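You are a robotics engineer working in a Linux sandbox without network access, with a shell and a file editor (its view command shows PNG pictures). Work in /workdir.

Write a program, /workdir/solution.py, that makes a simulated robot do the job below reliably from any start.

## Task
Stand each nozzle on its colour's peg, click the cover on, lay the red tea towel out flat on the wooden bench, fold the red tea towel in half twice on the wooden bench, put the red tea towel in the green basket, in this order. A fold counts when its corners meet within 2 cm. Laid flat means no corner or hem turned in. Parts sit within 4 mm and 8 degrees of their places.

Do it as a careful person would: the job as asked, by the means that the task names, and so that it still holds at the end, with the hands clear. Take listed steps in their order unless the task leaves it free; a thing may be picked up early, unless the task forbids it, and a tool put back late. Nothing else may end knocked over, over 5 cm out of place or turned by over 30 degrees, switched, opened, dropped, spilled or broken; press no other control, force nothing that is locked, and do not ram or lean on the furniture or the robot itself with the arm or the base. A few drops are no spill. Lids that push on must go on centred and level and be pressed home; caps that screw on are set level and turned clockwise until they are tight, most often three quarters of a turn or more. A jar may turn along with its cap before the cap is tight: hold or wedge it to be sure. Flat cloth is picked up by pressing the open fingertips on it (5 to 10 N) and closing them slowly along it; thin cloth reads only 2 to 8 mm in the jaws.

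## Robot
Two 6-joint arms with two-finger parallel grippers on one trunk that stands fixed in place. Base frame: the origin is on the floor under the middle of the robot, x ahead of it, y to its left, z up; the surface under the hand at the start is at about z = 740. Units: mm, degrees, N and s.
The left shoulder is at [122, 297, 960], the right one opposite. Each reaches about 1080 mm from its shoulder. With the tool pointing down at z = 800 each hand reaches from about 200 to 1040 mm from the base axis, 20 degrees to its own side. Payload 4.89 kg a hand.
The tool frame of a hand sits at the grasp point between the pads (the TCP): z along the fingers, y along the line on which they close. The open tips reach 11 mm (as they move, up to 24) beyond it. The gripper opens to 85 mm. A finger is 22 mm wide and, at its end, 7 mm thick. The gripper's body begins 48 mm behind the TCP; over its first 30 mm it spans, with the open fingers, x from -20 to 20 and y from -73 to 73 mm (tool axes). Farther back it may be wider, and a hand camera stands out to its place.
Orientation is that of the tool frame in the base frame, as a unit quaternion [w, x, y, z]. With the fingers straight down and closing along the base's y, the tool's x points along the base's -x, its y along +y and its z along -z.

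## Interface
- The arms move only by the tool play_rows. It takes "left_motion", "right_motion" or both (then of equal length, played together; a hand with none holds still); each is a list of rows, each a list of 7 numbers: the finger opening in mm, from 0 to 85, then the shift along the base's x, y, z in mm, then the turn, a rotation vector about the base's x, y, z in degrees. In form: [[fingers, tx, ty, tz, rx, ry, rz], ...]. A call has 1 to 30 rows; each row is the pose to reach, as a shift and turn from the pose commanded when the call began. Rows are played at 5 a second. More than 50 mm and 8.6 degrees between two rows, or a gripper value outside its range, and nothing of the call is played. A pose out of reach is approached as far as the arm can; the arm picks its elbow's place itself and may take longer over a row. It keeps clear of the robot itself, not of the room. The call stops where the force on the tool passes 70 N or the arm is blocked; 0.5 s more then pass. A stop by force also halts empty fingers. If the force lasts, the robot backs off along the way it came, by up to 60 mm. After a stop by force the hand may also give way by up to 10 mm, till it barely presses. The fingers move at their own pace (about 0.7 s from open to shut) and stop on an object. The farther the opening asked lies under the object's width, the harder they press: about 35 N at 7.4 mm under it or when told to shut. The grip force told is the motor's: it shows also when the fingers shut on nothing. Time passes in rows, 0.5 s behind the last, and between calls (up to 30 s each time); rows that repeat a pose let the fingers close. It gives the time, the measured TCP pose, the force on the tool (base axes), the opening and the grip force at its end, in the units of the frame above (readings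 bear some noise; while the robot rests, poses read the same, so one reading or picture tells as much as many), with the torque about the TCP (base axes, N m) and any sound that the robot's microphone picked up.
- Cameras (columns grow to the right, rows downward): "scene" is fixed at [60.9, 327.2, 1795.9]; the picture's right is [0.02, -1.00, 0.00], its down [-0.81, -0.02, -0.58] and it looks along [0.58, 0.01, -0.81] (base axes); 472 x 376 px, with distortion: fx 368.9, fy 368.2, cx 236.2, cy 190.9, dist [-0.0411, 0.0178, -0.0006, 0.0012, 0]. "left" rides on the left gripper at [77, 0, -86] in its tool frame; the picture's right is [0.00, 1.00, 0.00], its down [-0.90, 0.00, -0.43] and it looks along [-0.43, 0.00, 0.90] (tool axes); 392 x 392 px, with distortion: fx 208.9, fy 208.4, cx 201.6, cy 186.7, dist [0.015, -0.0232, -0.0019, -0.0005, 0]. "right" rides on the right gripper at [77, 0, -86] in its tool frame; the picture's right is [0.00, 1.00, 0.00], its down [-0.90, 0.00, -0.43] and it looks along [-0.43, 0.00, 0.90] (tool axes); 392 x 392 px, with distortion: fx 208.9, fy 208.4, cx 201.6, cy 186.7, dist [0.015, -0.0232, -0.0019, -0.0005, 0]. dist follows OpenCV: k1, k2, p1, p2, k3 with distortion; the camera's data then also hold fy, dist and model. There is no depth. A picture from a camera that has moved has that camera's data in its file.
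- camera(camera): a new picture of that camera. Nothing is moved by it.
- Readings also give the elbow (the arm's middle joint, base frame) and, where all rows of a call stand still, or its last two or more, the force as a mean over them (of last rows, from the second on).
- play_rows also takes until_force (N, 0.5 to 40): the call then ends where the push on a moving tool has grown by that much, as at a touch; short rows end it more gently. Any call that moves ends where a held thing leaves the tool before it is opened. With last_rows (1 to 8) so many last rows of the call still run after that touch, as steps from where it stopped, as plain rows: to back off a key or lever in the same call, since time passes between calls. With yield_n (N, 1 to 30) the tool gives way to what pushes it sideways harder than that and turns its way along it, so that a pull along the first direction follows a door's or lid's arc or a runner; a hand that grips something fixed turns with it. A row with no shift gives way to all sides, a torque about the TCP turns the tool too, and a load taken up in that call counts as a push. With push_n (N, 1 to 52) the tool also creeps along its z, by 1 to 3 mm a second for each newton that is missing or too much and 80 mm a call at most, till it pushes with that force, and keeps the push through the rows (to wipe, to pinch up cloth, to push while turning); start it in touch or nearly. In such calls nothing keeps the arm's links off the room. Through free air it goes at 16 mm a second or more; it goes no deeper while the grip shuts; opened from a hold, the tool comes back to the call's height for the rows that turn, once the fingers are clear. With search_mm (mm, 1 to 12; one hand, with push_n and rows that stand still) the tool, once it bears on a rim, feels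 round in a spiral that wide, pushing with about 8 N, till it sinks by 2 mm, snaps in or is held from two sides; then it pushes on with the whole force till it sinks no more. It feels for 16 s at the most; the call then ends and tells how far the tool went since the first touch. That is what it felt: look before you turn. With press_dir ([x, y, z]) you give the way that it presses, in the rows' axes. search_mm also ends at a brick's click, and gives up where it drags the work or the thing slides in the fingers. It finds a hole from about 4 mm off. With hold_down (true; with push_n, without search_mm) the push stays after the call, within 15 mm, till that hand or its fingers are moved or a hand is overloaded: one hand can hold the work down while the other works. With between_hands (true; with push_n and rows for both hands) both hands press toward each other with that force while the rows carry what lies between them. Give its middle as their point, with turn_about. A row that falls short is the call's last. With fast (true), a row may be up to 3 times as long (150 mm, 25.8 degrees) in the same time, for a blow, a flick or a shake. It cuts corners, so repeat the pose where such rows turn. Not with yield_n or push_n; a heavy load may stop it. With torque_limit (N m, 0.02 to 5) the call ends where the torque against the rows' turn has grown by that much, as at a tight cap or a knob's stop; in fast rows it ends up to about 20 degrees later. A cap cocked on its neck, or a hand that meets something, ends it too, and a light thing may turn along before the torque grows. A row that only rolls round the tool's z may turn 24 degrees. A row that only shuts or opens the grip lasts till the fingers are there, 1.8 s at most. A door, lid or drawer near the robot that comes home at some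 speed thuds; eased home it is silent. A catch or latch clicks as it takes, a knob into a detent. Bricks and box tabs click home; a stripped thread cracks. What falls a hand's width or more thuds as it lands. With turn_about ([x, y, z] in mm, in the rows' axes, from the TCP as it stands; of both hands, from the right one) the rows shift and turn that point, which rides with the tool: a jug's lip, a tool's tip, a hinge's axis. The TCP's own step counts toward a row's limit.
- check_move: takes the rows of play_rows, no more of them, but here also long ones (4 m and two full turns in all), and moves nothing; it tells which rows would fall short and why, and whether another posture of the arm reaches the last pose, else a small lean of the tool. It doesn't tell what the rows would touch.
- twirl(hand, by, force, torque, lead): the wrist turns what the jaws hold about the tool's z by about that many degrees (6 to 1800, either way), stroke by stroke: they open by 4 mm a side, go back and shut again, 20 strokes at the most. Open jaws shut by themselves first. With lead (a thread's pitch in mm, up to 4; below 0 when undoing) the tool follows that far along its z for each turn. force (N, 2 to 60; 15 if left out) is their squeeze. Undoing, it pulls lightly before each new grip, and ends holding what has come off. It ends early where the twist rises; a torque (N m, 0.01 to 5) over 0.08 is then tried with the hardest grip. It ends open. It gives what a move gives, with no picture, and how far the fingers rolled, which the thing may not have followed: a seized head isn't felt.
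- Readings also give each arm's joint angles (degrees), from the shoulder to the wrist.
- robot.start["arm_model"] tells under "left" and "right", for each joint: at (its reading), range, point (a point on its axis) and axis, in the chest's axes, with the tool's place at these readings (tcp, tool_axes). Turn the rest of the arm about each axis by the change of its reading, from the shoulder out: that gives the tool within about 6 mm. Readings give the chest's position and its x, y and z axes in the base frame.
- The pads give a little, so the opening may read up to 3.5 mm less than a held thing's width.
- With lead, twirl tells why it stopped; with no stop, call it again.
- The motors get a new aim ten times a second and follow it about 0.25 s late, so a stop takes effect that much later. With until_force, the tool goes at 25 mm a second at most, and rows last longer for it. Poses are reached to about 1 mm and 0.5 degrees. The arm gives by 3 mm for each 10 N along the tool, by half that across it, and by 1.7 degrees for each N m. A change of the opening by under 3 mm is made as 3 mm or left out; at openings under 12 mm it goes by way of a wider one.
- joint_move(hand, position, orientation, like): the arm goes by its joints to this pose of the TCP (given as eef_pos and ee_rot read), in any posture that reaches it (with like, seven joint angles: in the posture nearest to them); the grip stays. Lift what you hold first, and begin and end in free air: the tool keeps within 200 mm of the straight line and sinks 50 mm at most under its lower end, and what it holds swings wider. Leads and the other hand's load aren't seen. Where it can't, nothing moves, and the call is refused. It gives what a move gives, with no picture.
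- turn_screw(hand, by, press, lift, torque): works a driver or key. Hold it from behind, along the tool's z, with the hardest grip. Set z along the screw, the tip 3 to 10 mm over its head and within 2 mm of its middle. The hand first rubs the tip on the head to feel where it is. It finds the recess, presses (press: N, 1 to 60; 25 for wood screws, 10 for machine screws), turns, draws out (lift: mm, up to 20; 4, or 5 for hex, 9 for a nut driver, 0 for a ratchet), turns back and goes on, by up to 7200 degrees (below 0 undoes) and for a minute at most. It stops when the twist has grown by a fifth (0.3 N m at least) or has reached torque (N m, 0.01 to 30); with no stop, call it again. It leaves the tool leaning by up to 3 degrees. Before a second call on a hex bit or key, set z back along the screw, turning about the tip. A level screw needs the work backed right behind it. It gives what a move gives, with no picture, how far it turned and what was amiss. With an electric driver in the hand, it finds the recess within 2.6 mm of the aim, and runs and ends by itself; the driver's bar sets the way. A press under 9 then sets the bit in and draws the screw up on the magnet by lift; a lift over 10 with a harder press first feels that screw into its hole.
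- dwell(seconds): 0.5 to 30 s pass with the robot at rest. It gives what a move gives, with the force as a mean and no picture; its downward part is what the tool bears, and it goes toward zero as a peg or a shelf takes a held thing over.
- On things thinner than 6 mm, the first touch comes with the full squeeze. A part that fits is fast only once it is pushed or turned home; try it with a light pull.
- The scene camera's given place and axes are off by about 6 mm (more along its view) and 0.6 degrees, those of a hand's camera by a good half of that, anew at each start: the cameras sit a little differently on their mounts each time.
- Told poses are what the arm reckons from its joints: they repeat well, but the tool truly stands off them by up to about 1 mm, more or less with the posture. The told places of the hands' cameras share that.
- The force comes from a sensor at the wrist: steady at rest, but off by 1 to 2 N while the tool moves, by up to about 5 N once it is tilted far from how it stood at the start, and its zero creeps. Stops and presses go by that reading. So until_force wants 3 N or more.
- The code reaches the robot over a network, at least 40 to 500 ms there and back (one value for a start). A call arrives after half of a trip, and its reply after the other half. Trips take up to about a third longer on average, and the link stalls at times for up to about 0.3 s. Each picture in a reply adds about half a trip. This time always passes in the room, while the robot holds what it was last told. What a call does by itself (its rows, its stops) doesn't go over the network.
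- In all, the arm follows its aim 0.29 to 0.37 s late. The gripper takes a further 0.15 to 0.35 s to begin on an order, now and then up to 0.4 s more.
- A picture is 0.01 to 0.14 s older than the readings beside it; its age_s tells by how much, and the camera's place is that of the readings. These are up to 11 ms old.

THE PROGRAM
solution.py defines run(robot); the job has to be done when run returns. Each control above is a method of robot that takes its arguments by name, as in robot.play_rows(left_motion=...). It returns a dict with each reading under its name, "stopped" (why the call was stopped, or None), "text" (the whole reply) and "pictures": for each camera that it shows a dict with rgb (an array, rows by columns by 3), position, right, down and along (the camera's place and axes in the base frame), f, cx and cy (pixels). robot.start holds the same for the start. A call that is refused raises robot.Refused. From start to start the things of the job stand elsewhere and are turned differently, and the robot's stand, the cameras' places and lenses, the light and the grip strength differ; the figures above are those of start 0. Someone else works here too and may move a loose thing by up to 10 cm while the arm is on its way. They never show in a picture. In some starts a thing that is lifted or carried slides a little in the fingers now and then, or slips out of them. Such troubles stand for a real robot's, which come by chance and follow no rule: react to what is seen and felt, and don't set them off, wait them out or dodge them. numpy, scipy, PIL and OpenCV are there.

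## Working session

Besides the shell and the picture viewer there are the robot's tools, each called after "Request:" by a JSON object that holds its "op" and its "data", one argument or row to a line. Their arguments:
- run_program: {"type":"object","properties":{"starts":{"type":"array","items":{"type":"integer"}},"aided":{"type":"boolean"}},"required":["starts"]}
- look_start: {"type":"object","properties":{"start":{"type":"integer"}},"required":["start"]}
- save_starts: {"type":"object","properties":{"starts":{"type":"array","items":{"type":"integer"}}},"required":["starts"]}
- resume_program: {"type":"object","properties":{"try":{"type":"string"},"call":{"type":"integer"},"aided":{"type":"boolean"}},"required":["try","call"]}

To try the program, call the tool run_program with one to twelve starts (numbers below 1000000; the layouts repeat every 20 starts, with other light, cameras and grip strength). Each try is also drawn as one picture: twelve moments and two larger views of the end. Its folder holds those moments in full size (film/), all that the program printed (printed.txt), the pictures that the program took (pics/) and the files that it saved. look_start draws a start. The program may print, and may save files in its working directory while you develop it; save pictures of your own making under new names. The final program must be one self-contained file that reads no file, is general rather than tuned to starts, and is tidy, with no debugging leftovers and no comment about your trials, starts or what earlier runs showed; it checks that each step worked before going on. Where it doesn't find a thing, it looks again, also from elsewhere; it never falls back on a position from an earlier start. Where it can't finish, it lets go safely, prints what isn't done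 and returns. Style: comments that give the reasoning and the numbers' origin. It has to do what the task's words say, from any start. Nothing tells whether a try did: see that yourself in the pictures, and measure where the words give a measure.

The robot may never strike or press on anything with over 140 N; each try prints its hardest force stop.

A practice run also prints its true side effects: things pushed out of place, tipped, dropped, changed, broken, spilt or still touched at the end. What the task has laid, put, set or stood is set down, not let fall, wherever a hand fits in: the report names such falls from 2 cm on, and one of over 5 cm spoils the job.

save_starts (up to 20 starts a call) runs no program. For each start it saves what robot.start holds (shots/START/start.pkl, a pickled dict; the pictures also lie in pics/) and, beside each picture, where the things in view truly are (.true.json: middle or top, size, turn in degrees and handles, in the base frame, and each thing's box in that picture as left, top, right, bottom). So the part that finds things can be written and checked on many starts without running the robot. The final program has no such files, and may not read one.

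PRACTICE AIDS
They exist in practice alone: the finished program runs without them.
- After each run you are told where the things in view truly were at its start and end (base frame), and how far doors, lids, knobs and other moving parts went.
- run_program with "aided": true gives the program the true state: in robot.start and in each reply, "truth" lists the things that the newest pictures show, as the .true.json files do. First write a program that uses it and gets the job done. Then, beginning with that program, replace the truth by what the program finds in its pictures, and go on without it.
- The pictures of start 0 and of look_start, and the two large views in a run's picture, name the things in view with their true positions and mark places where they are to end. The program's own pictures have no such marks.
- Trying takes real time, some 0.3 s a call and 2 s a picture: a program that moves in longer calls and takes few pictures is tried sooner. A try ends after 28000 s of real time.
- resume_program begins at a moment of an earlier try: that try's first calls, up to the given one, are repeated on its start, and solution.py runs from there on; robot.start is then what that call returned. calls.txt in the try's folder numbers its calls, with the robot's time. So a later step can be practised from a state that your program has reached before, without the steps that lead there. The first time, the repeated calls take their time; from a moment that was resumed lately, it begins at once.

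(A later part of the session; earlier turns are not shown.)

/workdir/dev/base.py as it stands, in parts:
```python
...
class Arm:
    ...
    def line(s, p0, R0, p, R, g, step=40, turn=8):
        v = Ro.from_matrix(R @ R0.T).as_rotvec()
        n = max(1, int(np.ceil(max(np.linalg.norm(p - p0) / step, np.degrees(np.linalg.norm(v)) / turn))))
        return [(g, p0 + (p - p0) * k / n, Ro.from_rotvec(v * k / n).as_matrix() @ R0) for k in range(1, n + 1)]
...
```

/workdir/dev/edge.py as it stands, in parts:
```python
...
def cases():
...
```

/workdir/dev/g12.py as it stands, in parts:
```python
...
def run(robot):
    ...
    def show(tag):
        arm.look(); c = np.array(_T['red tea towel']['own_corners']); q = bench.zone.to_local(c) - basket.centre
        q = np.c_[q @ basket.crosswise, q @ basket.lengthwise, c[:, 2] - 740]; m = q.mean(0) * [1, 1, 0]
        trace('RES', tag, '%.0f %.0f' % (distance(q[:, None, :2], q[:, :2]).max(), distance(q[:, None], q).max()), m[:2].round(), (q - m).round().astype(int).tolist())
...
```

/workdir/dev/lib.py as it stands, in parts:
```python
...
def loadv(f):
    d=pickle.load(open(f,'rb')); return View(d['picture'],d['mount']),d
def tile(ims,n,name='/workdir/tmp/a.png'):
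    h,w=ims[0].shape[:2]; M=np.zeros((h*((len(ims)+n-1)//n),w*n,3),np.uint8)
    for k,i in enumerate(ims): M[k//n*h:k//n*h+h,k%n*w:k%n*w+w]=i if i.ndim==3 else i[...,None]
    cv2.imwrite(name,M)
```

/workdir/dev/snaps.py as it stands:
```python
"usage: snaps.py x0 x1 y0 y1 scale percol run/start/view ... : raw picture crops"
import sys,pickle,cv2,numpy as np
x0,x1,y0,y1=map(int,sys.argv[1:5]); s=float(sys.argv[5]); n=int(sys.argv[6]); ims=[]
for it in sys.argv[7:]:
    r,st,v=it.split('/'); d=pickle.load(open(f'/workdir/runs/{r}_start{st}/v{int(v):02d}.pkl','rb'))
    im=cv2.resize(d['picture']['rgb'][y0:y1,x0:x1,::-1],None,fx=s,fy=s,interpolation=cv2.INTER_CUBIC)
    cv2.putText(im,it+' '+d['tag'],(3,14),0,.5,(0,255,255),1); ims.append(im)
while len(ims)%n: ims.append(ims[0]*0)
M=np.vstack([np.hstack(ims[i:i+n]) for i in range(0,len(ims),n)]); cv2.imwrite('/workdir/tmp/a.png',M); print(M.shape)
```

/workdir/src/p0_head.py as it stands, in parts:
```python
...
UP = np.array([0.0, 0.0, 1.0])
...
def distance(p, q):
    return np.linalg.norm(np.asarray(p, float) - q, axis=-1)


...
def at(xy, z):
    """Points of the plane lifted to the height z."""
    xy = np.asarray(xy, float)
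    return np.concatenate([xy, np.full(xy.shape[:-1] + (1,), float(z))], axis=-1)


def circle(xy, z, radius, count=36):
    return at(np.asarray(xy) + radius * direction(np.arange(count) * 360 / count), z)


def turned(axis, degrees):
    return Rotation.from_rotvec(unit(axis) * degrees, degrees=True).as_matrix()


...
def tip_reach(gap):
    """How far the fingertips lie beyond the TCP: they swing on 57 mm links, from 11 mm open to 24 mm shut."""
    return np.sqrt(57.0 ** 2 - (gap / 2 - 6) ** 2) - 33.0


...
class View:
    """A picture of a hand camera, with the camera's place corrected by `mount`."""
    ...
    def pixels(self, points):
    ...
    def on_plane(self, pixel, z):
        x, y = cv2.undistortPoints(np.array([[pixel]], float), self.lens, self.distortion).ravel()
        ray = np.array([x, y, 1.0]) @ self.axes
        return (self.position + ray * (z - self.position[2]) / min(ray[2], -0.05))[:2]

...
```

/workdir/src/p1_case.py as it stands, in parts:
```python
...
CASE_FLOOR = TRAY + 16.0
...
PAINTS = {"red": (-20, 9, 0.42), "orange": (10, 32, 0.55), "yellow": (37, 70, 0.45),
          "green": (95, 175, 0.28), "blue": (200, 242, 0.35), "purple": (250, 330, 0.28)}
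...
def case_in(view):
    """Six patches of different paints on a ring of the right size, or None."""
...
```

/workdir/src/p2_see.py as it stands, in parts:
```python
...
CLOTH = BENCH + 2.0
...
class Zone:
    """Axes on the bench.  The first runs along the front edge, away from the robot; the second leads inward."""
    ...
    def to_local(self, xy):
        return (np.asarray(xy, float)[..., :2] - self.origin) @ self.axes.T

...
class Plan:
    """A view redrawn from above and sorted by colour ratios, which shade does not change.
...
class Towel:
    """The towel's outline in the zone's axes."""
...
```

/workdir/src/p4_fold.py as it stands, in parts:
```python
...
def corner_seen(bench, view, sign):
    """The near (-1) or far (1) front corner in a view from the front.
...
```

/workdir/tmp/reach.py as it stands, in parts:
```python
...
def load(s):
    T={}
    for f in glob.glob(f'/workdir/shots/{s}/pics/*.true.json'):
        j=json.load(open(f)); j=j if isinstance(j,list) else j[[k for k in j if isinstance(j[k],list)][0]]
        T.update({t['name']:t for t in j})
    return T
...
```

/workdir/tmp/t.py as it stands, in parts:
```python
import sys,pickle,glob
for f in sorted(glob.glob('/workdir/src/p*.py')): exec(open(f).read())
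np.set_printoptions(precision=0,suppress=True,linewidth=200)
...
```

```bash
cd /workdir; for d in 090_start27 076_start16 076_start9 090_start31 090_start30; do echo == $d; grep -A16 "REL far" runs/$d/trace.txt | grep -v "REL" | cut -c1-190 | sed -n 1,11p; done
```

```text
== 090_start27
[394] TOWEL 15 turn_corn [[165, 286], [-90, 419], [-151, -6], [-150, 4]] [1, 1, 0, 44] 0.62 46 seen 0.196 235 178 [[-148, -10], [-70, -19], [41, 150], [-117, 219]]
[394] hover [-146.  -13.] [-5.8 -9.7]
[396] TOWEL 16 turn_corn [[158, 279], [-90, 419], [-153, -7], [-156, -4]] [1, 1, 0, 42] 0.61 44 seen 0.169 242 130 [[-149, -11], [-72, -21], [7, 202], [-115, 219]]
[396] hover [-147.  -14.] [-1. -1.]
[398] turned 8 [17.  13.4] [-147.  -14.] True 1.60
[398] SPREAD held 433 433 [[158, 279, 1], [-90, 419, 1], [-153, -7, 0], [-157, -9, 19]] 0.61 30
[407] TOWEL 18 doubled_h [[158, 279], [-90, 419], [-153, -7], [-144, -16]] [1, 1, 1, 24] 0.61 30 seen 0.635 448 274 [[-157, -11], [-13, -34], [161, 287], [-89, 422]]
[407] cone [-95.6 420.8] [ 8.4 56.7] [-106.6  -13.3] 2.68
[412] slide [-89.4  34.7] [-90.4  28.1] 0.00 0.00 None 0.20 [ 0.7 -0.5  4.3] [ 1.2  0.3 -5. ]
[416] TOWEL 19 doubled_h [[157, 278], [-91, 415], [-155, -10], [-132, -27]] [1, 1, -9, 24] 0.61 30 seen 0.624 453 272 [[-139, -31], [-16, -24], [158, 287], [-90, 417]]
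[416] cone [-95.9 416.2] [ 8.5 56.7] [-107.6  -17.8] 2.49
== 076_start16
[211] TOWEL 13 turn_corn [[158, 291], [-99, 425], [-166, -3], [-155, 7]] [1, 1, 0, 44] 0.64 46 seen 0.181 222 163 [[-166, -6], [-83, -18], [-31, 189], [-139, 207]]
[211] hover [-163.   -8.] [-15.8  -7.2]
[213] TOWEL 14 turn_corn [[151, 276], [-98, 423], [-171, -5], [-171, -1]] [1, 1, 0, 41] 0.62 43 seen 0.144 221 126 [[-172, -8], [-101, -19], [-44, 189], [-143, 205]]
[213] hover [-169.5  -11. ] [-6.5 -3. ]
[215] TOWEL 15 turn_corn [[147, 268], [-97, 420], [-178, -7], [-178, -4]] [1, 1, 0, 41] 0.61 43 seen 0.181 222 174 [[-178, -9], [-107, -24], [20, 166], [-144, 202]]
[215] hover [-176.  -13.] [-6.5 -2. ]
[217] TOWEL 16 turn_corn [[145, 262], [-97, 417], [-183, -8], [-185, -5]] [1, 1, -2, 41] 0.61 43 seen 0.133 224 124 [[-184, -12], [-114, -26], [-55, 183], [-145, 191]]
[217] hover [-181.  -15.] [-5. -2.]
[220] turned 8 [17.  10.3] [-181.  -15.] True 1.60
[220] SPREAD held 436 437 [[142, 256, 2], [-96, 415, 1], [-187, -9, -3], [-189, -11, 20]] 0.61 32
[230] TOWEL 18 doubled_h [[142, 256], [-96, 415], [-187, -9], [-172, -18]] [2, 1, -3, 25] 0.62 32 seen 0.613 441 274 [[-186, -9], [-51, -26], [144, 262], [-96, 412]]
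== 076_start9
[171] TOWEL 12 turn_corn [[156, 293], [-103, 425], [-168, -4], [-153, 0]] [2, 1, 6, 42] 0.64 44 seen 0.375 491 183 [[-166, -3], [-75, -18], [62, 452], [43, 456]]
[171] hover [-165.   -7.] [-20.3  -6.6]
[173] TOWEL 13 turn_corn [[146, 273], [-101, 424], [-172, -4], [-173, -6]] [2, 1, 5, 40] 0.61 42 seen 0.204 232 178 [[-170, -4], [-97, -22], [-9, 189], [-141, 213]]
[173] hover [-169.   -8.] [-4. -1.]
[175] turned 8 [17.   4.4] [-169.   -8.] True 1.50
[175] SPREAD held 439 440 [[145, 270, 2], [-101, 423, 1], [-174, -4, 3], [-177, -9, 18]] 0.62 32
[185] TOWEL 15 doubled_h [[145, 270], [-101, 423], [-173, -3], [-166, -18]] [3, 1, 3, 20] 0.63 32 seen 0.636 447 276 [[-171, -16], [-34, -37], [143, 277], [-103, 422]]
[185] cone [-113.3  418.8] [ 8.4 56.7] [-126.4  -14.9] 0.79
[197] hem -124.96 2.40 [1.  1.2 0.1]
[197] hem skew 5.44 5.44 11.90
[220] TOWEL 16 fold_twic [[-142, 22], [-120, 9], [-124, 230], [-110, 249]] [2, 1, 176, 185] 0.30 190 seen 0.298 283 161 [[-140, 24], [17, -6], [40, 219], [-117, 266]]
== 090_start31
[456] TOWEL 14 turn_corn [[151, 288], [-106, 418], [-186, -5], [-160, 6]] [2, 1, 0, 41] 0.65 43 seen 0.197 236 168 [[-185, -4], [-108, -25], [17, 188], [-149, 203]]
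[456] hover [-183.   -9.] [-30.1  -4.7]
[459] TOWEL 15 turn_corn [[132, 265], [-106, 416], [-192, -5], [-191, 2]] [2, 1, 0, 41] 0.60 43 seen 0.142 222 138 [[-193, -4], [-130, -24], [-28, 177], [-152, 201]]
[459] hover [-189.   -9.] [-6.  0.]
[460] TOWEL 16 turn_corn [[131, 260], [-105, 415], [-194, -5], [-197, 2]] [2, 1, 0, 40] 0.60 42 seen 0.123 214 124 [[-195, -4], [-135, -22], [-37, 165], [-162, 168]]
[460] hover [-191.5   -9. ] [-2.5  0. ]
[462] turned 8 [17. 15.] [-191.5   -9. ] True 1.50
[462] SPREAD held 431 431 [[131, 260, 2], [-105, 415, 1], [-194, -6, 0], [-199, -1, 18]] 0.60 32
[473] TOWEL 18 doubled_h [[129, 259], [-110, 409], [-195, -10], [-195, -7]] [2, 1, -11, 12] 0.60 30 seen 0.584 427 265 [[-197, -7], [-50, -15], [111, 297], [-110, 408]]
[473] cone [-113.1  406.9] [11.3 56.2] [-150.5  -25.2] -1.37
[479] slide [-68.1 326.5] [-66.1 336.5] 0.00 0.00 None 0.80 [-1.3  0.7  5.5] [ 0.4 -0.2 -5.7]
== 090_start30
[499] TOWEL 26 turn_corn [[158, 284], [-94, 425], [-177, -1], [-163, 9]] [5, 1, 7, 44] 0.64 45 seen 0.176 222 144 [[-175, 1], [-92, -13], [-23, 190], [-142, 214]]
[499] hover [-173.   -2.] [-18.8  -1.2]
[500] TOWEL 27 turn_corn [[147, 272], [-93, 424], [-179, -1], [-181, 7]] [5, 1, 7, 42] 0.61 43 seen 0.131 219 126 [[-175, 1], [-114, -8], [-76, 186], [-142, 213]]
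[500] hover [-173.   -2.] [0. 0.]
[502] turned 8 [17.  13.9] [-173.   -2.] True 2.10
[502] SPREAD held 433 433 [[147, 272, 5], [-93, 424, 1], [-179, -1, 7], [-182, 4, 20]] 0.61 30
[512] TOWEL 29 doubled_h [[147, 272], [-94, 423], [-179, -3], [-174, -1]] [5, 1, 5, 19] 0.61 30 seen 0.618 437 272 [[-177, -4], [-39, -34], [148, 280], [-93, 420]]
[512] cone [-103.5  419.4] [10.3 56.4] [-128.6  -14.2] 3.32
[523] hem -126.76 1.60 [ 0.  -0.8 -0.6]
[523] hem skew 7.36 7.36 10.77
[529] SHORT hang_and_draw_in stopped in row 29 (left hand): the held thing left the tool; the commanded pose is now the measured one [ 0.2 -0.1 -0.7] [-36.5, 0.0, 0.0, 79.0, 79.0, 89.9, 8.4]
```

```bash
cd /workdir; python3 dev/snaps.py 60 340 100 330 2 3 090/27/16 090/27/17 076/16/16 076/16/17 090/31/16 090/31/17
```

```text
(920, 1680, 3)
```

View /workdir/tmp/a.png

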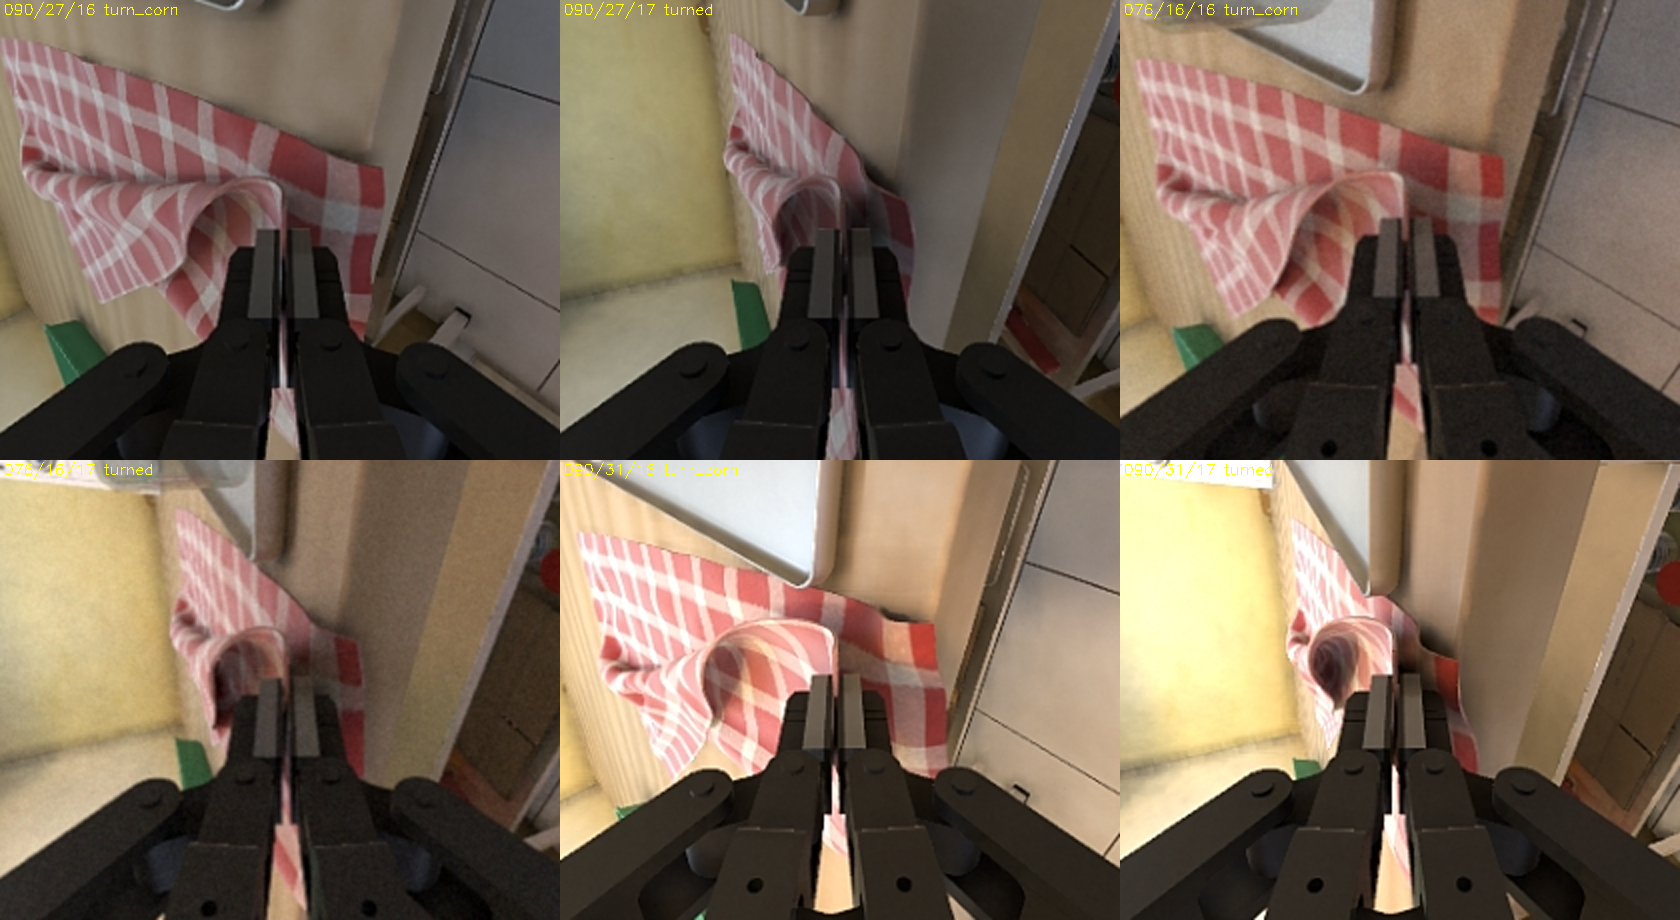

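```bash
cd /workdir; cat dev/lib.py | head -30; cat > dev/hv.py <<'E'
import sys,glob,pickle,re
src=''.join(open(f).read() for f in sorted(glob.glob('/workdir/src/p*.py')))
exec(src); trace=lambda *a:None
np.set_printoptions(precision=1,suppress=True)
class B: pass
ims=[]
for it in sys.argv[1:]:
    r,s,v=it.split('/'); d=pickle.load(open(f'/workdir/runs/{r}_start{s}/v{int(v):02d}.pkl','rb'))
    view=View(d['picture'],d['mount']); z=Zone(*d['zone']); b=B(); b.zone=z
    c=np.array(d['truth']['red tea towel']['own_corners'])[2]; cl=z.to_local(c)
    p=Plan(view,z); t=Towel(p,least=0.02); est=corner_seen(b,view,-1)
    proj=z.to_local(view.on_plane(view.pixels(c),CLOTH))
    x0,y0=(cl-z.FIRST-[30,40]).astype(int); K=5
    o=cv2.resize(p.rgb[x0:x0+90,y0:y0+80,::-1],None,fx=K,fy=K,interpolation=cv2.INTER_CUBIC)
    px=lambda q:(int((q[1]-z.FIRST[1]-y0+.5)*K),int((q[0]-z.FIRST[0]-x0+.5)*K))
    for q in t.outline: cv2.circle(o,px(q),1,(0,255,0),-1)
    cv2.circle(o,px(proj),4,(255,0,0),-1); cv2.circle(o,px(est),4,(0,255,255),-1); cv2.line(o,px([-400,0]),px([400,0]),(255,255,255),1)
    cv2.putText(o,it,(3,14),0,.5,(0,255,255),1); ims.append(o)
    print(it,'true',cl,c[2]-740,'proj',proj,'est',est,'cam',z.to_local(view.position),view.position[2]-740,'mount',d['mount'])
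cv2.imwrite('/workdir/tmp/a.png',np.hstack(ims))
E
python3 dev/hv.py 090/27/16 076/16/16 090/31/16 076/9/13
```

```text
import pickle,glob,sys,os
_src=''.join(open('/workdir/src/'+f).read() for f in sorted(os.listdir('/workdir/src')) if f.endswith('.py'))
exec(_src)
np.set_printoptions(precision=2, suppress=True, linewidth=200)
def trace(*a): pass
def loadv(f):
    d=pickle.load(open(f,'rb')); return View(d['picture'],d['mount']),d
def tile(ims,n,name='/workdir/tmp/a.png'):
    h,w=ims[0].shape[:2]; M=np.zeros((h*((len(ims)+n-1)//n),w*n,3),np.uint8)
    for k,i in enumerate(ims): M[k//n*h:k//n*h+h,k%n*w:k%n*w+w]=i if i.ndim==3 else i[...,None]
    cv2.imwrite(name,M)
090/27/16 true [-153.2   -7.1] 0.0 proj [-154.3   -8.1] est [-147.  -14.] cam [-215.5  -65.4] 109.11636468492225 mount [1.1 0.2 0.4 0.2 0.1 0. ]
076/16/16 true [-183.2   -8.4] -2.0 proj [-185.4  -10.6] est [-181.  -15.] cam [-246.2  -68.7] 111.1139013758708 mount [-0.2  0.3 -0.5  0.1 -0.1 -0.1]
090/31/16 true [-194.4   -4.7] 0.0 proj [-195.6   -5.8] est [-191.5   -9. ] cam [-259.6  -63.2] 109.77783909471873 mount [ 2.3  0.1 -3.4  0.1 -0.4 -0.1]
076/9/13 true [-171.9   -4.5] 5.0 proj [-170.1   -2.6] est [-169.   -8.] cam [-235.8  -68. ] 110.21250460244562 mount [ 0.7 -0.9 -0.  -0.5 -0.1 -0.1]
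```

View /workdir/tmp/a.png

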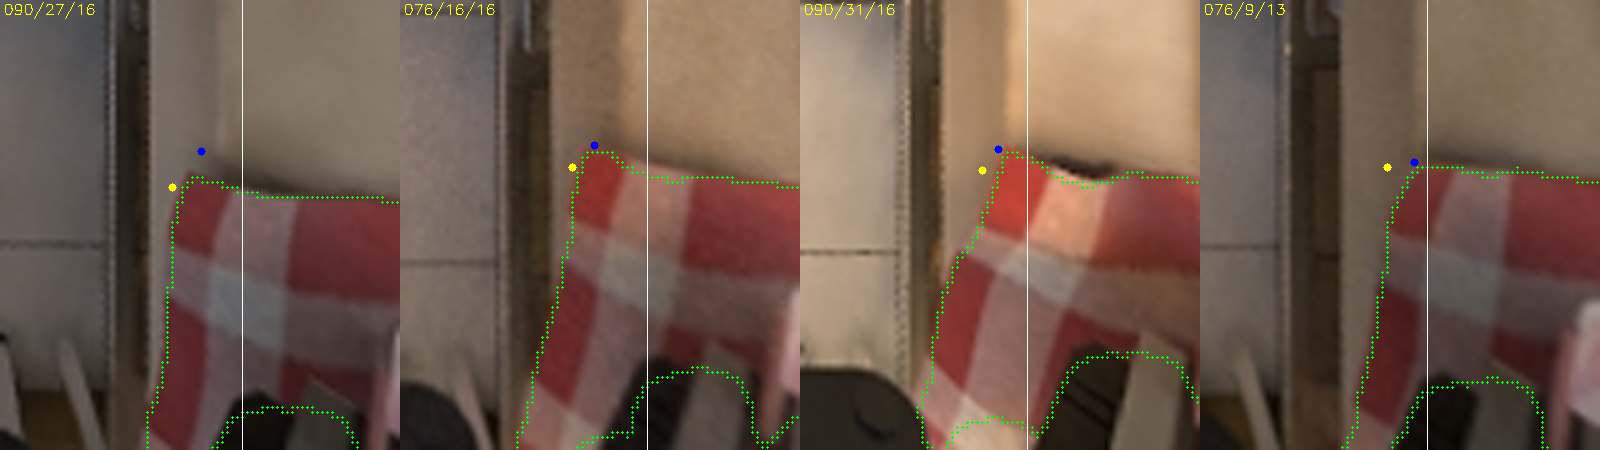

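```bash
cd /workdir; grep -h calibration runs/090_start*/trace.txt runs/076_start*/trace.txt | cut -c1-150; cat > dev/ft.py <<'E'
from lib import *
ims=[]
for d in sorted(glob.glob('/workdir/runs/090_start*'))+sorted(glob.glob('/workdir/runs/076_start*'))[:4]:
    fs=[f for f in sorted(glob.glob(d+'/v*.pkl')) if pickle.load(open(f,'rb'))['tag']=='turned']
    v,D=loadv(fs[0]); p=D['picture']
    # tool frame from the told camera
    r,dn,al=[np.array(p[k]) for k in('right','down','along')]
    y=r; x=-0.9017*dn-0.4324*al; z=np.cross(x,y); tcp=np.array(p['position'])-77*x+86*z
    K=8; o=cv2.resize(p['rgb'][190:250,175:225,::-1],None,fx=K,fy=K,interpolation=cv2.INTER_CUBIC)
    o=(255*(o/255.)**.6).astype(np.uint8)
    for vv,col in((v,(0,255,0)),(View(p,np.zeros(6)),(0,0,255))):
      for yy in(-7.8,0,7.8):
        u=vv.pixels(tcp+11*x+yy*y+tip_reach(1.6)*z); cv2.circle(o,(int((u[0]-175+.5)*K),int((u[1]-190+.5)*K)),3,col,-1)
    cv2.putText(o,d.split('/')[-1],(3,14),0,.5,(0,255,255),1); ims.append(o[:300])
tile(ims,4)
E
cd dev; python3 ft.py
```

```text
[20] calibration [ 2.5  0.7  0.7  0.1 -0.2 -0.1] 4 0.15 [685.7 153.7] [39.5 39.5 39.5 39.5 39.4 39.4]
[19] calibration [ 2.2 -1.6 -2.8 -0.1 -0.1 -0.1] 4 0.11 [613.7 365.3] [39.  39.  39.  38.9 38.9 38.9]
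[19] calibration [-3.   3.7  0.8 -0.2 -0.1 -0. ] 4 0.22 [614.4 224.1] [39.  39.3 39.  39.1 39.  39. ]
[18] calibration [1.1 0.2 0.4 0.2 0.1 0. ] 4 0.17 [615.4 224.4] [40.  40.  40.  39.9 39.9 39.8]
[19] calibration [ 2.1  1.1 -0.9  0.   0.2  0.1] 4 0.10 [614.  223.3] [39.  39.  39.  39.  39.  38.8]
[18] calibration [-1.7 -1.  -3.6  0.6 -0.1  0.1] 4 0.16 [614.  225.1] [38.8 38.8 38.8 38.9 38.8 38.8]
[19] calibration [ 2.3  0.1 -3.4  0.1 -0.4 -0.1] 4 0.13 [721.1 259.2] [38.6 38.6 38.7 38.6 38.6 38.7]
[17] calibration [ 0.2  1.7 -1.2  0.1 -0.  -0. ] 4 0.10 [614.4 224.5] [38.9 38.9 38.9 38.9 38.8 38.8]
[20] calibration [2.1 4.1 1.1 0.  0.1 0.1] 4 0.20 [615.7 224.5] [39.  38.9 38.9 38.9 39.1 38.8]
[18] calibration [ 2.3  1.8 -0.5 -0.   0.2  0.1] 4 0.12 [685.1 152.4] [38.9 39.  38.9 39.  38.9 38.9]
[20] calibration [ 2.5 -3.2 -0.5  0.2 -0.2 -0.1] 4 0.13 [649.5 330.9] [39.3 39.3 39.4 39.3 39.2 39.3]
[19] calibration [-0.2  0.3 -0.5  0.1 -0.1 -0.1] 4 0.11 [685.4 296.2] [38.8 38.9 39.  38.9 38.9 38.9]
[18] calibration [ 0.7  2.7  0.7  0.1 -0.4 -0.1] 4 0.11 [685.5 153.9] [39.  39.  39.  38.9 38.8 39. ]
[21] calibration [ 0.2 -0.1 -1.1  0.4  0.1  0.1] 4 0.10 [615.8 223.7] [39.  39.  39.1 39.  38.9 39. ]
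[19] calibration [1.5 1.9 1.5 0.2 0.1 0. ] 4 0.10 [648.9 118. ] [39.4 39.5 39.4 39.4 39.4 39.3]
[18] calibration [ 0.7 -0.9 -0.  -0.5 -0.1 -0.1] 4 0.15 [615.  223.9] [39.2 39.2 39.3 39.2 39.2 39.2]
```

View /workdir/tmp/a.png

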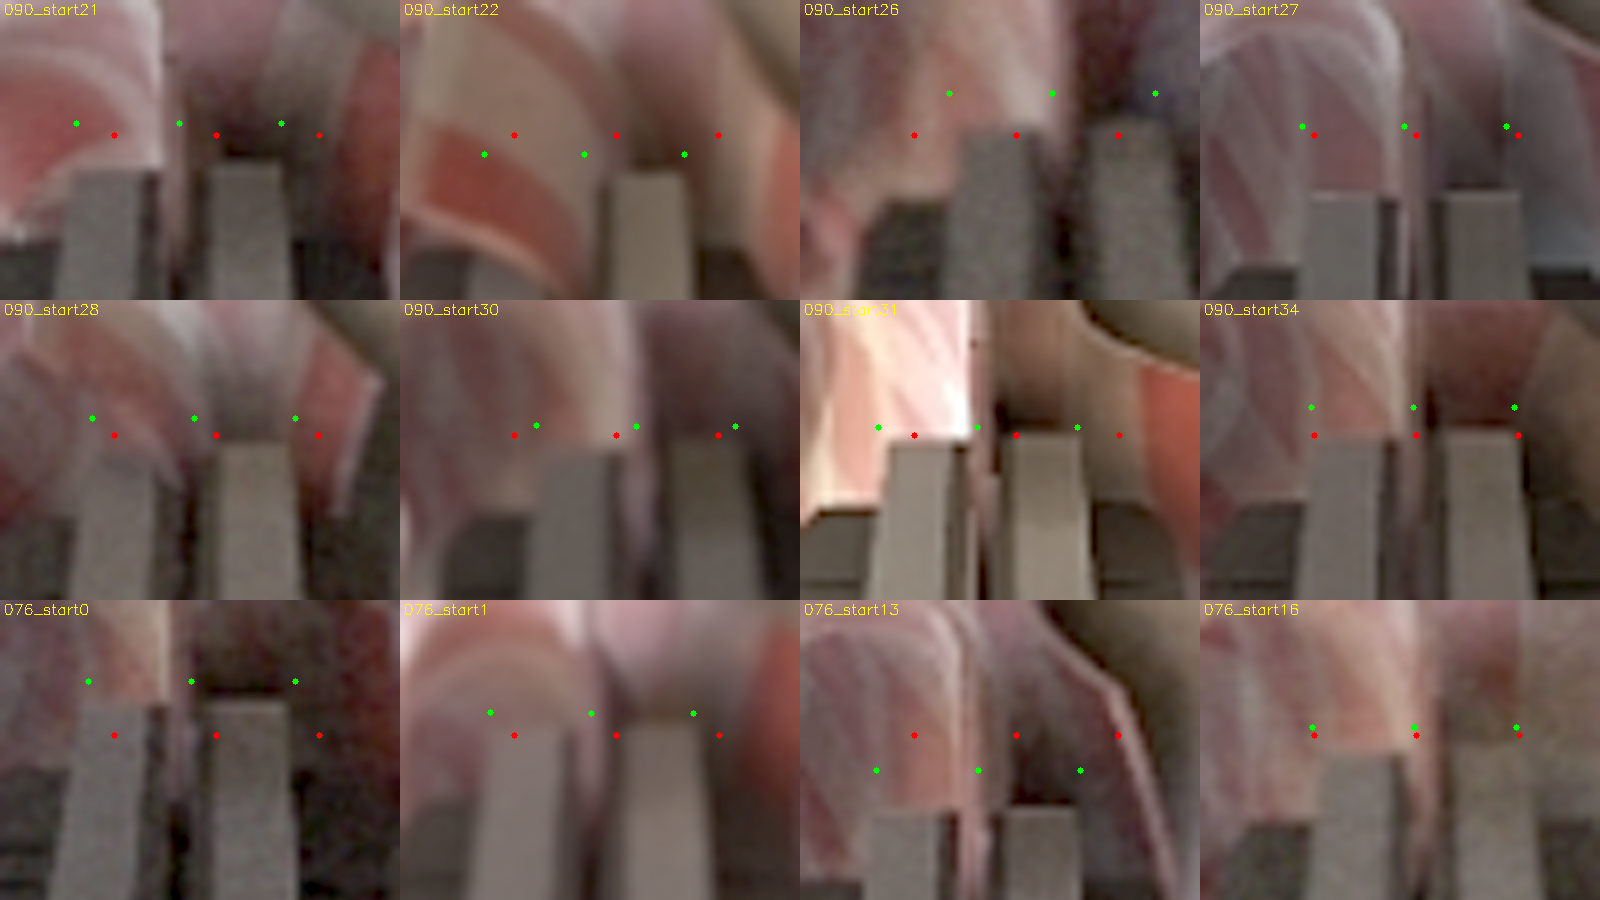

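```bash
cd /workdir; ls runs/090_start27/pics | head -12; cat runs/090_start27/pics/$(ls runs/090_start27/pics | grep json | sed -n 5p) | head -c 600; echo; sed -n 1,16p runs/090_start27/calls.txt | cut -c1-100; ls runs/090_start27; python3 - <<'E'
import json,glob
f=sorted(glob.glob('/workdir/shots/7/*/*.true.json')+glob.glob('/workdir/shots/7/*.true.json'))[0]
for t in json.load(open(f)) if isinstance(json.load(open(f)),list) else json.load(open(f)).values(): print(str(t)[:260])
E
```

```text
000_left.json
000_left.png
000_right.json
000_right.png
000_scene.json
000_scene.png
003_left.json
003_left.png
006_left.json
006_left.png
008_left.json
008_left.png
{"position": [610.6, 223.6, 971.5], "right": [0.1084, 0.9941, -0.0023], "down": [0.8961, -0.0967, 0.4332], "along": [0.4305, -0.0489, -0.9013], "f": 208.9, "cx": 201.6, "cy": 186.7, "fy": 208.4, "dist": [0.015, -0.0232, -0.0019, -0.0005, 0], "model": "radial", "age_s": 0.118}
1 2.5 s play_rows
2 4.6 s play_rows
3 4.8 s camera
4 7.0 s play_rows
5 7.0 s camera
6 10.7 s play_rows
7 10.7 s camera
8 13.6 s play_rows
9 13.6 s camera
10 17.5 s play_rows
11 17.5 s camera
12 20.8 s play_rows
13 20.8 s camera
14 23.7 s play_rows
15 23.8 s camera
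16 26.1 s play_rows
b221.pkl
b464.pkl
b507.pkl
b523.pkl
calls.txt
film
film.png
pics
printed.txt
solution.py
trace.txt
v00.jpg
v00.pkl
v01.jpg
v01.pkl
v02.jpg
v02.pkl
v03.jpg
v03.pkl
v04.jpg
v04.pkl
v05.jpg
v05.pkl
v06.jpg
v06.pkl
v07.jpg
v07.pkl
v08.jpg
v08.pkl
v09.jpg
v09.pkl
v10.jpg
v10.pkl
v11.jpg
v11.pkl
v12.jpg
v12.pkl
v13.jpg
v13.pkl
v14.jpg
v14.pkl
v15.jpg
v15.pkl
v16.jpg
v16.pkl
v17.jpg
v17.pkl
v18.jpg
v18.pkl
v19.jpg
v19.pkl
v20.jpg
v20.pkl
v21.jpg
v21.pkl
v22.jpg
v22.pkl
v23.jpg
v23.pkl
v24.jpg
v24.pkl
v25.jpg
v25.pkl
0.0
[{'name': 'red piping nozzle', 'centre': [477.0, 197.0, 766.0], 'size': [31.0, 31.0, 44.0], 'yaw': -135.0, 'tilt': 0, 'foot_top_z': [744.0, 788.0], 'box': [-11, 39, 31, 66]}, {'name': 'orange piping nozzle', 'centre': [368.0, 222.0, 766.0], 'size': [31.0, 31.0
```

```bash
cd /workdir; cat > dev/cal.py <<'E'
from lib import *
import json
from PIL import Image
def pic(f):
    d=json.load(open(f)); d['rgb']=np.array(Image.open(f[:-5]+'.png').convert('RGB')); return d
def cal(cases,mode):
    colours=list(PAINTS); case=cases[0]
    pixels=[o.view.pixels(at([o.seen[c] for c in colours],CASE_FLOOR)) for o in cases]
    ring=np.array([case.peg[c] for c in colours])-case.centre
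    def pegs(v):
        if mode==0: return v[6:].reshape(6,2)
        return v[6:8]+ring@turned(UP,v[8])[:2,:2].T
    def misfit(v):
        return np.concatenate([(View(o.view.picture,v[:6]).pixels(at(pegs(v),CASE_FLOOR))-s).ravel()/0.4 for o,s in zip(cases,pixels)]+[v[:6]/[3,3,3,.4,.4,.4]])
    g=np.concatenate([np.zeros(6),(ring+case.centre).ravel() if mode==0 else [*case.centre,0]])
    f=least_squares(misfit,g,loss='soft_l1'); return f.x[:6],np.sqrt(np.mean(f.fun**2))*.4,pegs(f.x)
tips=dict(zip('090_start21 090_start22 090_start26 090_start27 090_start28 090_start30 090_start31 090_start34 076_start0 076_start1 076_start13 076_start16'.split(),[165,173,125,194,140,143,138,133,101,123,208,149]))
for name,tv in tips.items():
    d='/workdir/runs/'+name; fs=sorted(glob.glob(d+'/pics/*_left.json'))[1:9]; cases=[]
    for f in fs:
        c=case_in(View(pic(f),np.zeros(6)))
        if c and c.from_above and len(cases)<4: cases.append(c)
    p=cases[0].view.picture; r,dn,al=[np.array(p[k]) for k in('right','down','along')]
    y=r; x=-0.9017*dn-0.4324*al; z=np.cross(x,y); tcp=np.array(p['position'])-77*x+86*z
    out=[]
    for mode in(0,1):
        m,rms,P=cal(cases,mode); u=View(p,m).pixels(tcp+11*x+tip_reach(1.6)*z)
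        out+=[m,'%.2f'%rms,'R%.1f'%distance(P,P.mean(0)).mean(),'tip %.1f'%(tv/8-.5+190-u[1]),'|']
    print(name,len(cases),*out)
E
cd dev; python3 cal.py; python3 - <<'E'
import json,glob,numpy as np
f=sorted(glob.glob('/workdir/shots/7/*/*scene.true.json')+glob.glob('/workdir/shots/7/*scene.true.json'))[0]
d=json.load(open(f)); 
for k,v in d.items():
    if isinstance(v,list):
        for t in v:
            if isinstance(t,dict) and ('case' in t['name'] or 'green' in t['name']): print(t)
E
```

```text
090_start21 4 [ 2.48  0.75  0.72  0.1  -0.19 -0.15] 0.15 R39.5 tip 5.2 | [ 2.44 -0.67  3.93  0.09 -0.19 -0.14] 0.18 R38.8 tip 2.3 |
090_start22 4 [ 2.25 -1.65 -2.8  -0.06 -0.11 -0.07] 0.11 R39.0 tip 2.3 | [ 2.25 -1.96 -2.04 -0.07 -0.11 -0.06] 0.11 R38.8 tip 1.7 |
090_start26 4 [-3.    3.69  0.77 -0.22 -0.13 -0.02] 0.22 R39.1 tip 3.9 | [-3.02  3.11  1.88 -0.21 -0.14 -0.02] 0.25 R38.8 tip 2.8 |
090_start27 4 [1.13 0.18 0.37 0.24 0.1  0.05] 0.17 R39.9 tip 8.5 | [ 1.07 -2.16  5.71  0.23  0.09  0.04] 0.24 R38.8 tip 3.6 |
090_start28 4 [ 2.11  1.08 -0.93  0.05  0.17  0.08] 0.10 R38.9 tip 2.7 | [ 2.09  0.78 -0.24  0.05  0.17  0.08] 0.11 R38.8 tip 2.1 |
090_start30 4 [-1.72 -0.96 -3.59  0.58 -0.08  0.05] 0.16 R38.8 tip 2.1 | [-1.73 -1.04 -3.4   0.58 -0.08  0.05] 0.16 R38.8 tip 2.0 |
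090_start31 4 [ 2.26  0.13 -3.39  0.07 -0.35 -0.09] 0.13 R38.6 tip 1.3 | [ 2.26  0.47 -4.24  0.07 -0.36 -0.09] 0.14 R38.8 tip 2.0 |
090_start34 4 [ 0.21  1.68 -1.21  0.13 -0.04 -0.02] 0.10 R38.9 tip 3.1 | [ 0.21  1.55 -0.91  0.13 -0.04 -0.02] 0.11 R38.8 tip 2.9 |
076_start0 4 [2.08 4.08 1.13 0.03 0.1  0.06] 0.20 R38.9 tip 2.4 | [2.1  3.86 1.6  0.03 0.1  0.06] 0.22 R38.8 tip 2.0 |
076_start1 4 [ 2.27  1.75 -0.47 -0.05  0.17  0.09] 0.12 R38.9 tip 1.3 | [ 2.26  1.45  0.21 -0.05  0.17  0.09] 0.13 R38.8 tip 0.7 |
076_start13 4 [ 2.52 -3.15 -0.45  0.19 -0.2  -0.1 ] 0.13 R39.3 tip 4.7 | [ 2.52 -4.1   1.85  0.18 -0.2  -0.1 ] 0.15 R38.8 tip 2.7 |
076_start16 4 [-0.16  0.35 -0.46  0.09 -0.14 -0.06] 0.11 R38.9 tip 2.7 | [-0.14  0.1   0.11  0.09 -0.14 -0.05] 0.12 R38.8 tip 2.2 |
{'name': 'green piping nozzle', 'centre': [410.0, 264.0, 766.0], 'size': [31.0, 31.0, 44.0], 'yaw': -135.0, 'tilt': 0, 'foot_top_z': [744.0, 788.0], 'box': [221, 246, 230, 258]}
{'name': 'case cover', 'centre': [504.0, 334.0, 784.0], 'size': [130.0, 130.0, 81.0], 'yaw': -135.0, 'tilt': 0, 'foot_top_z': [744.0, 825.0], 'box': [195, 202, 232, 241]}
{'name': 'nozzle case', 'centre': [614.0, 224.0, 765.0], 'size': [130.0, 130.0, 42.0], 'yaw': -135.0, 'tilt': 0, 'foot_top_z': [744.0, 786.0], 'box': [234, 192, 269, 222]}
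```

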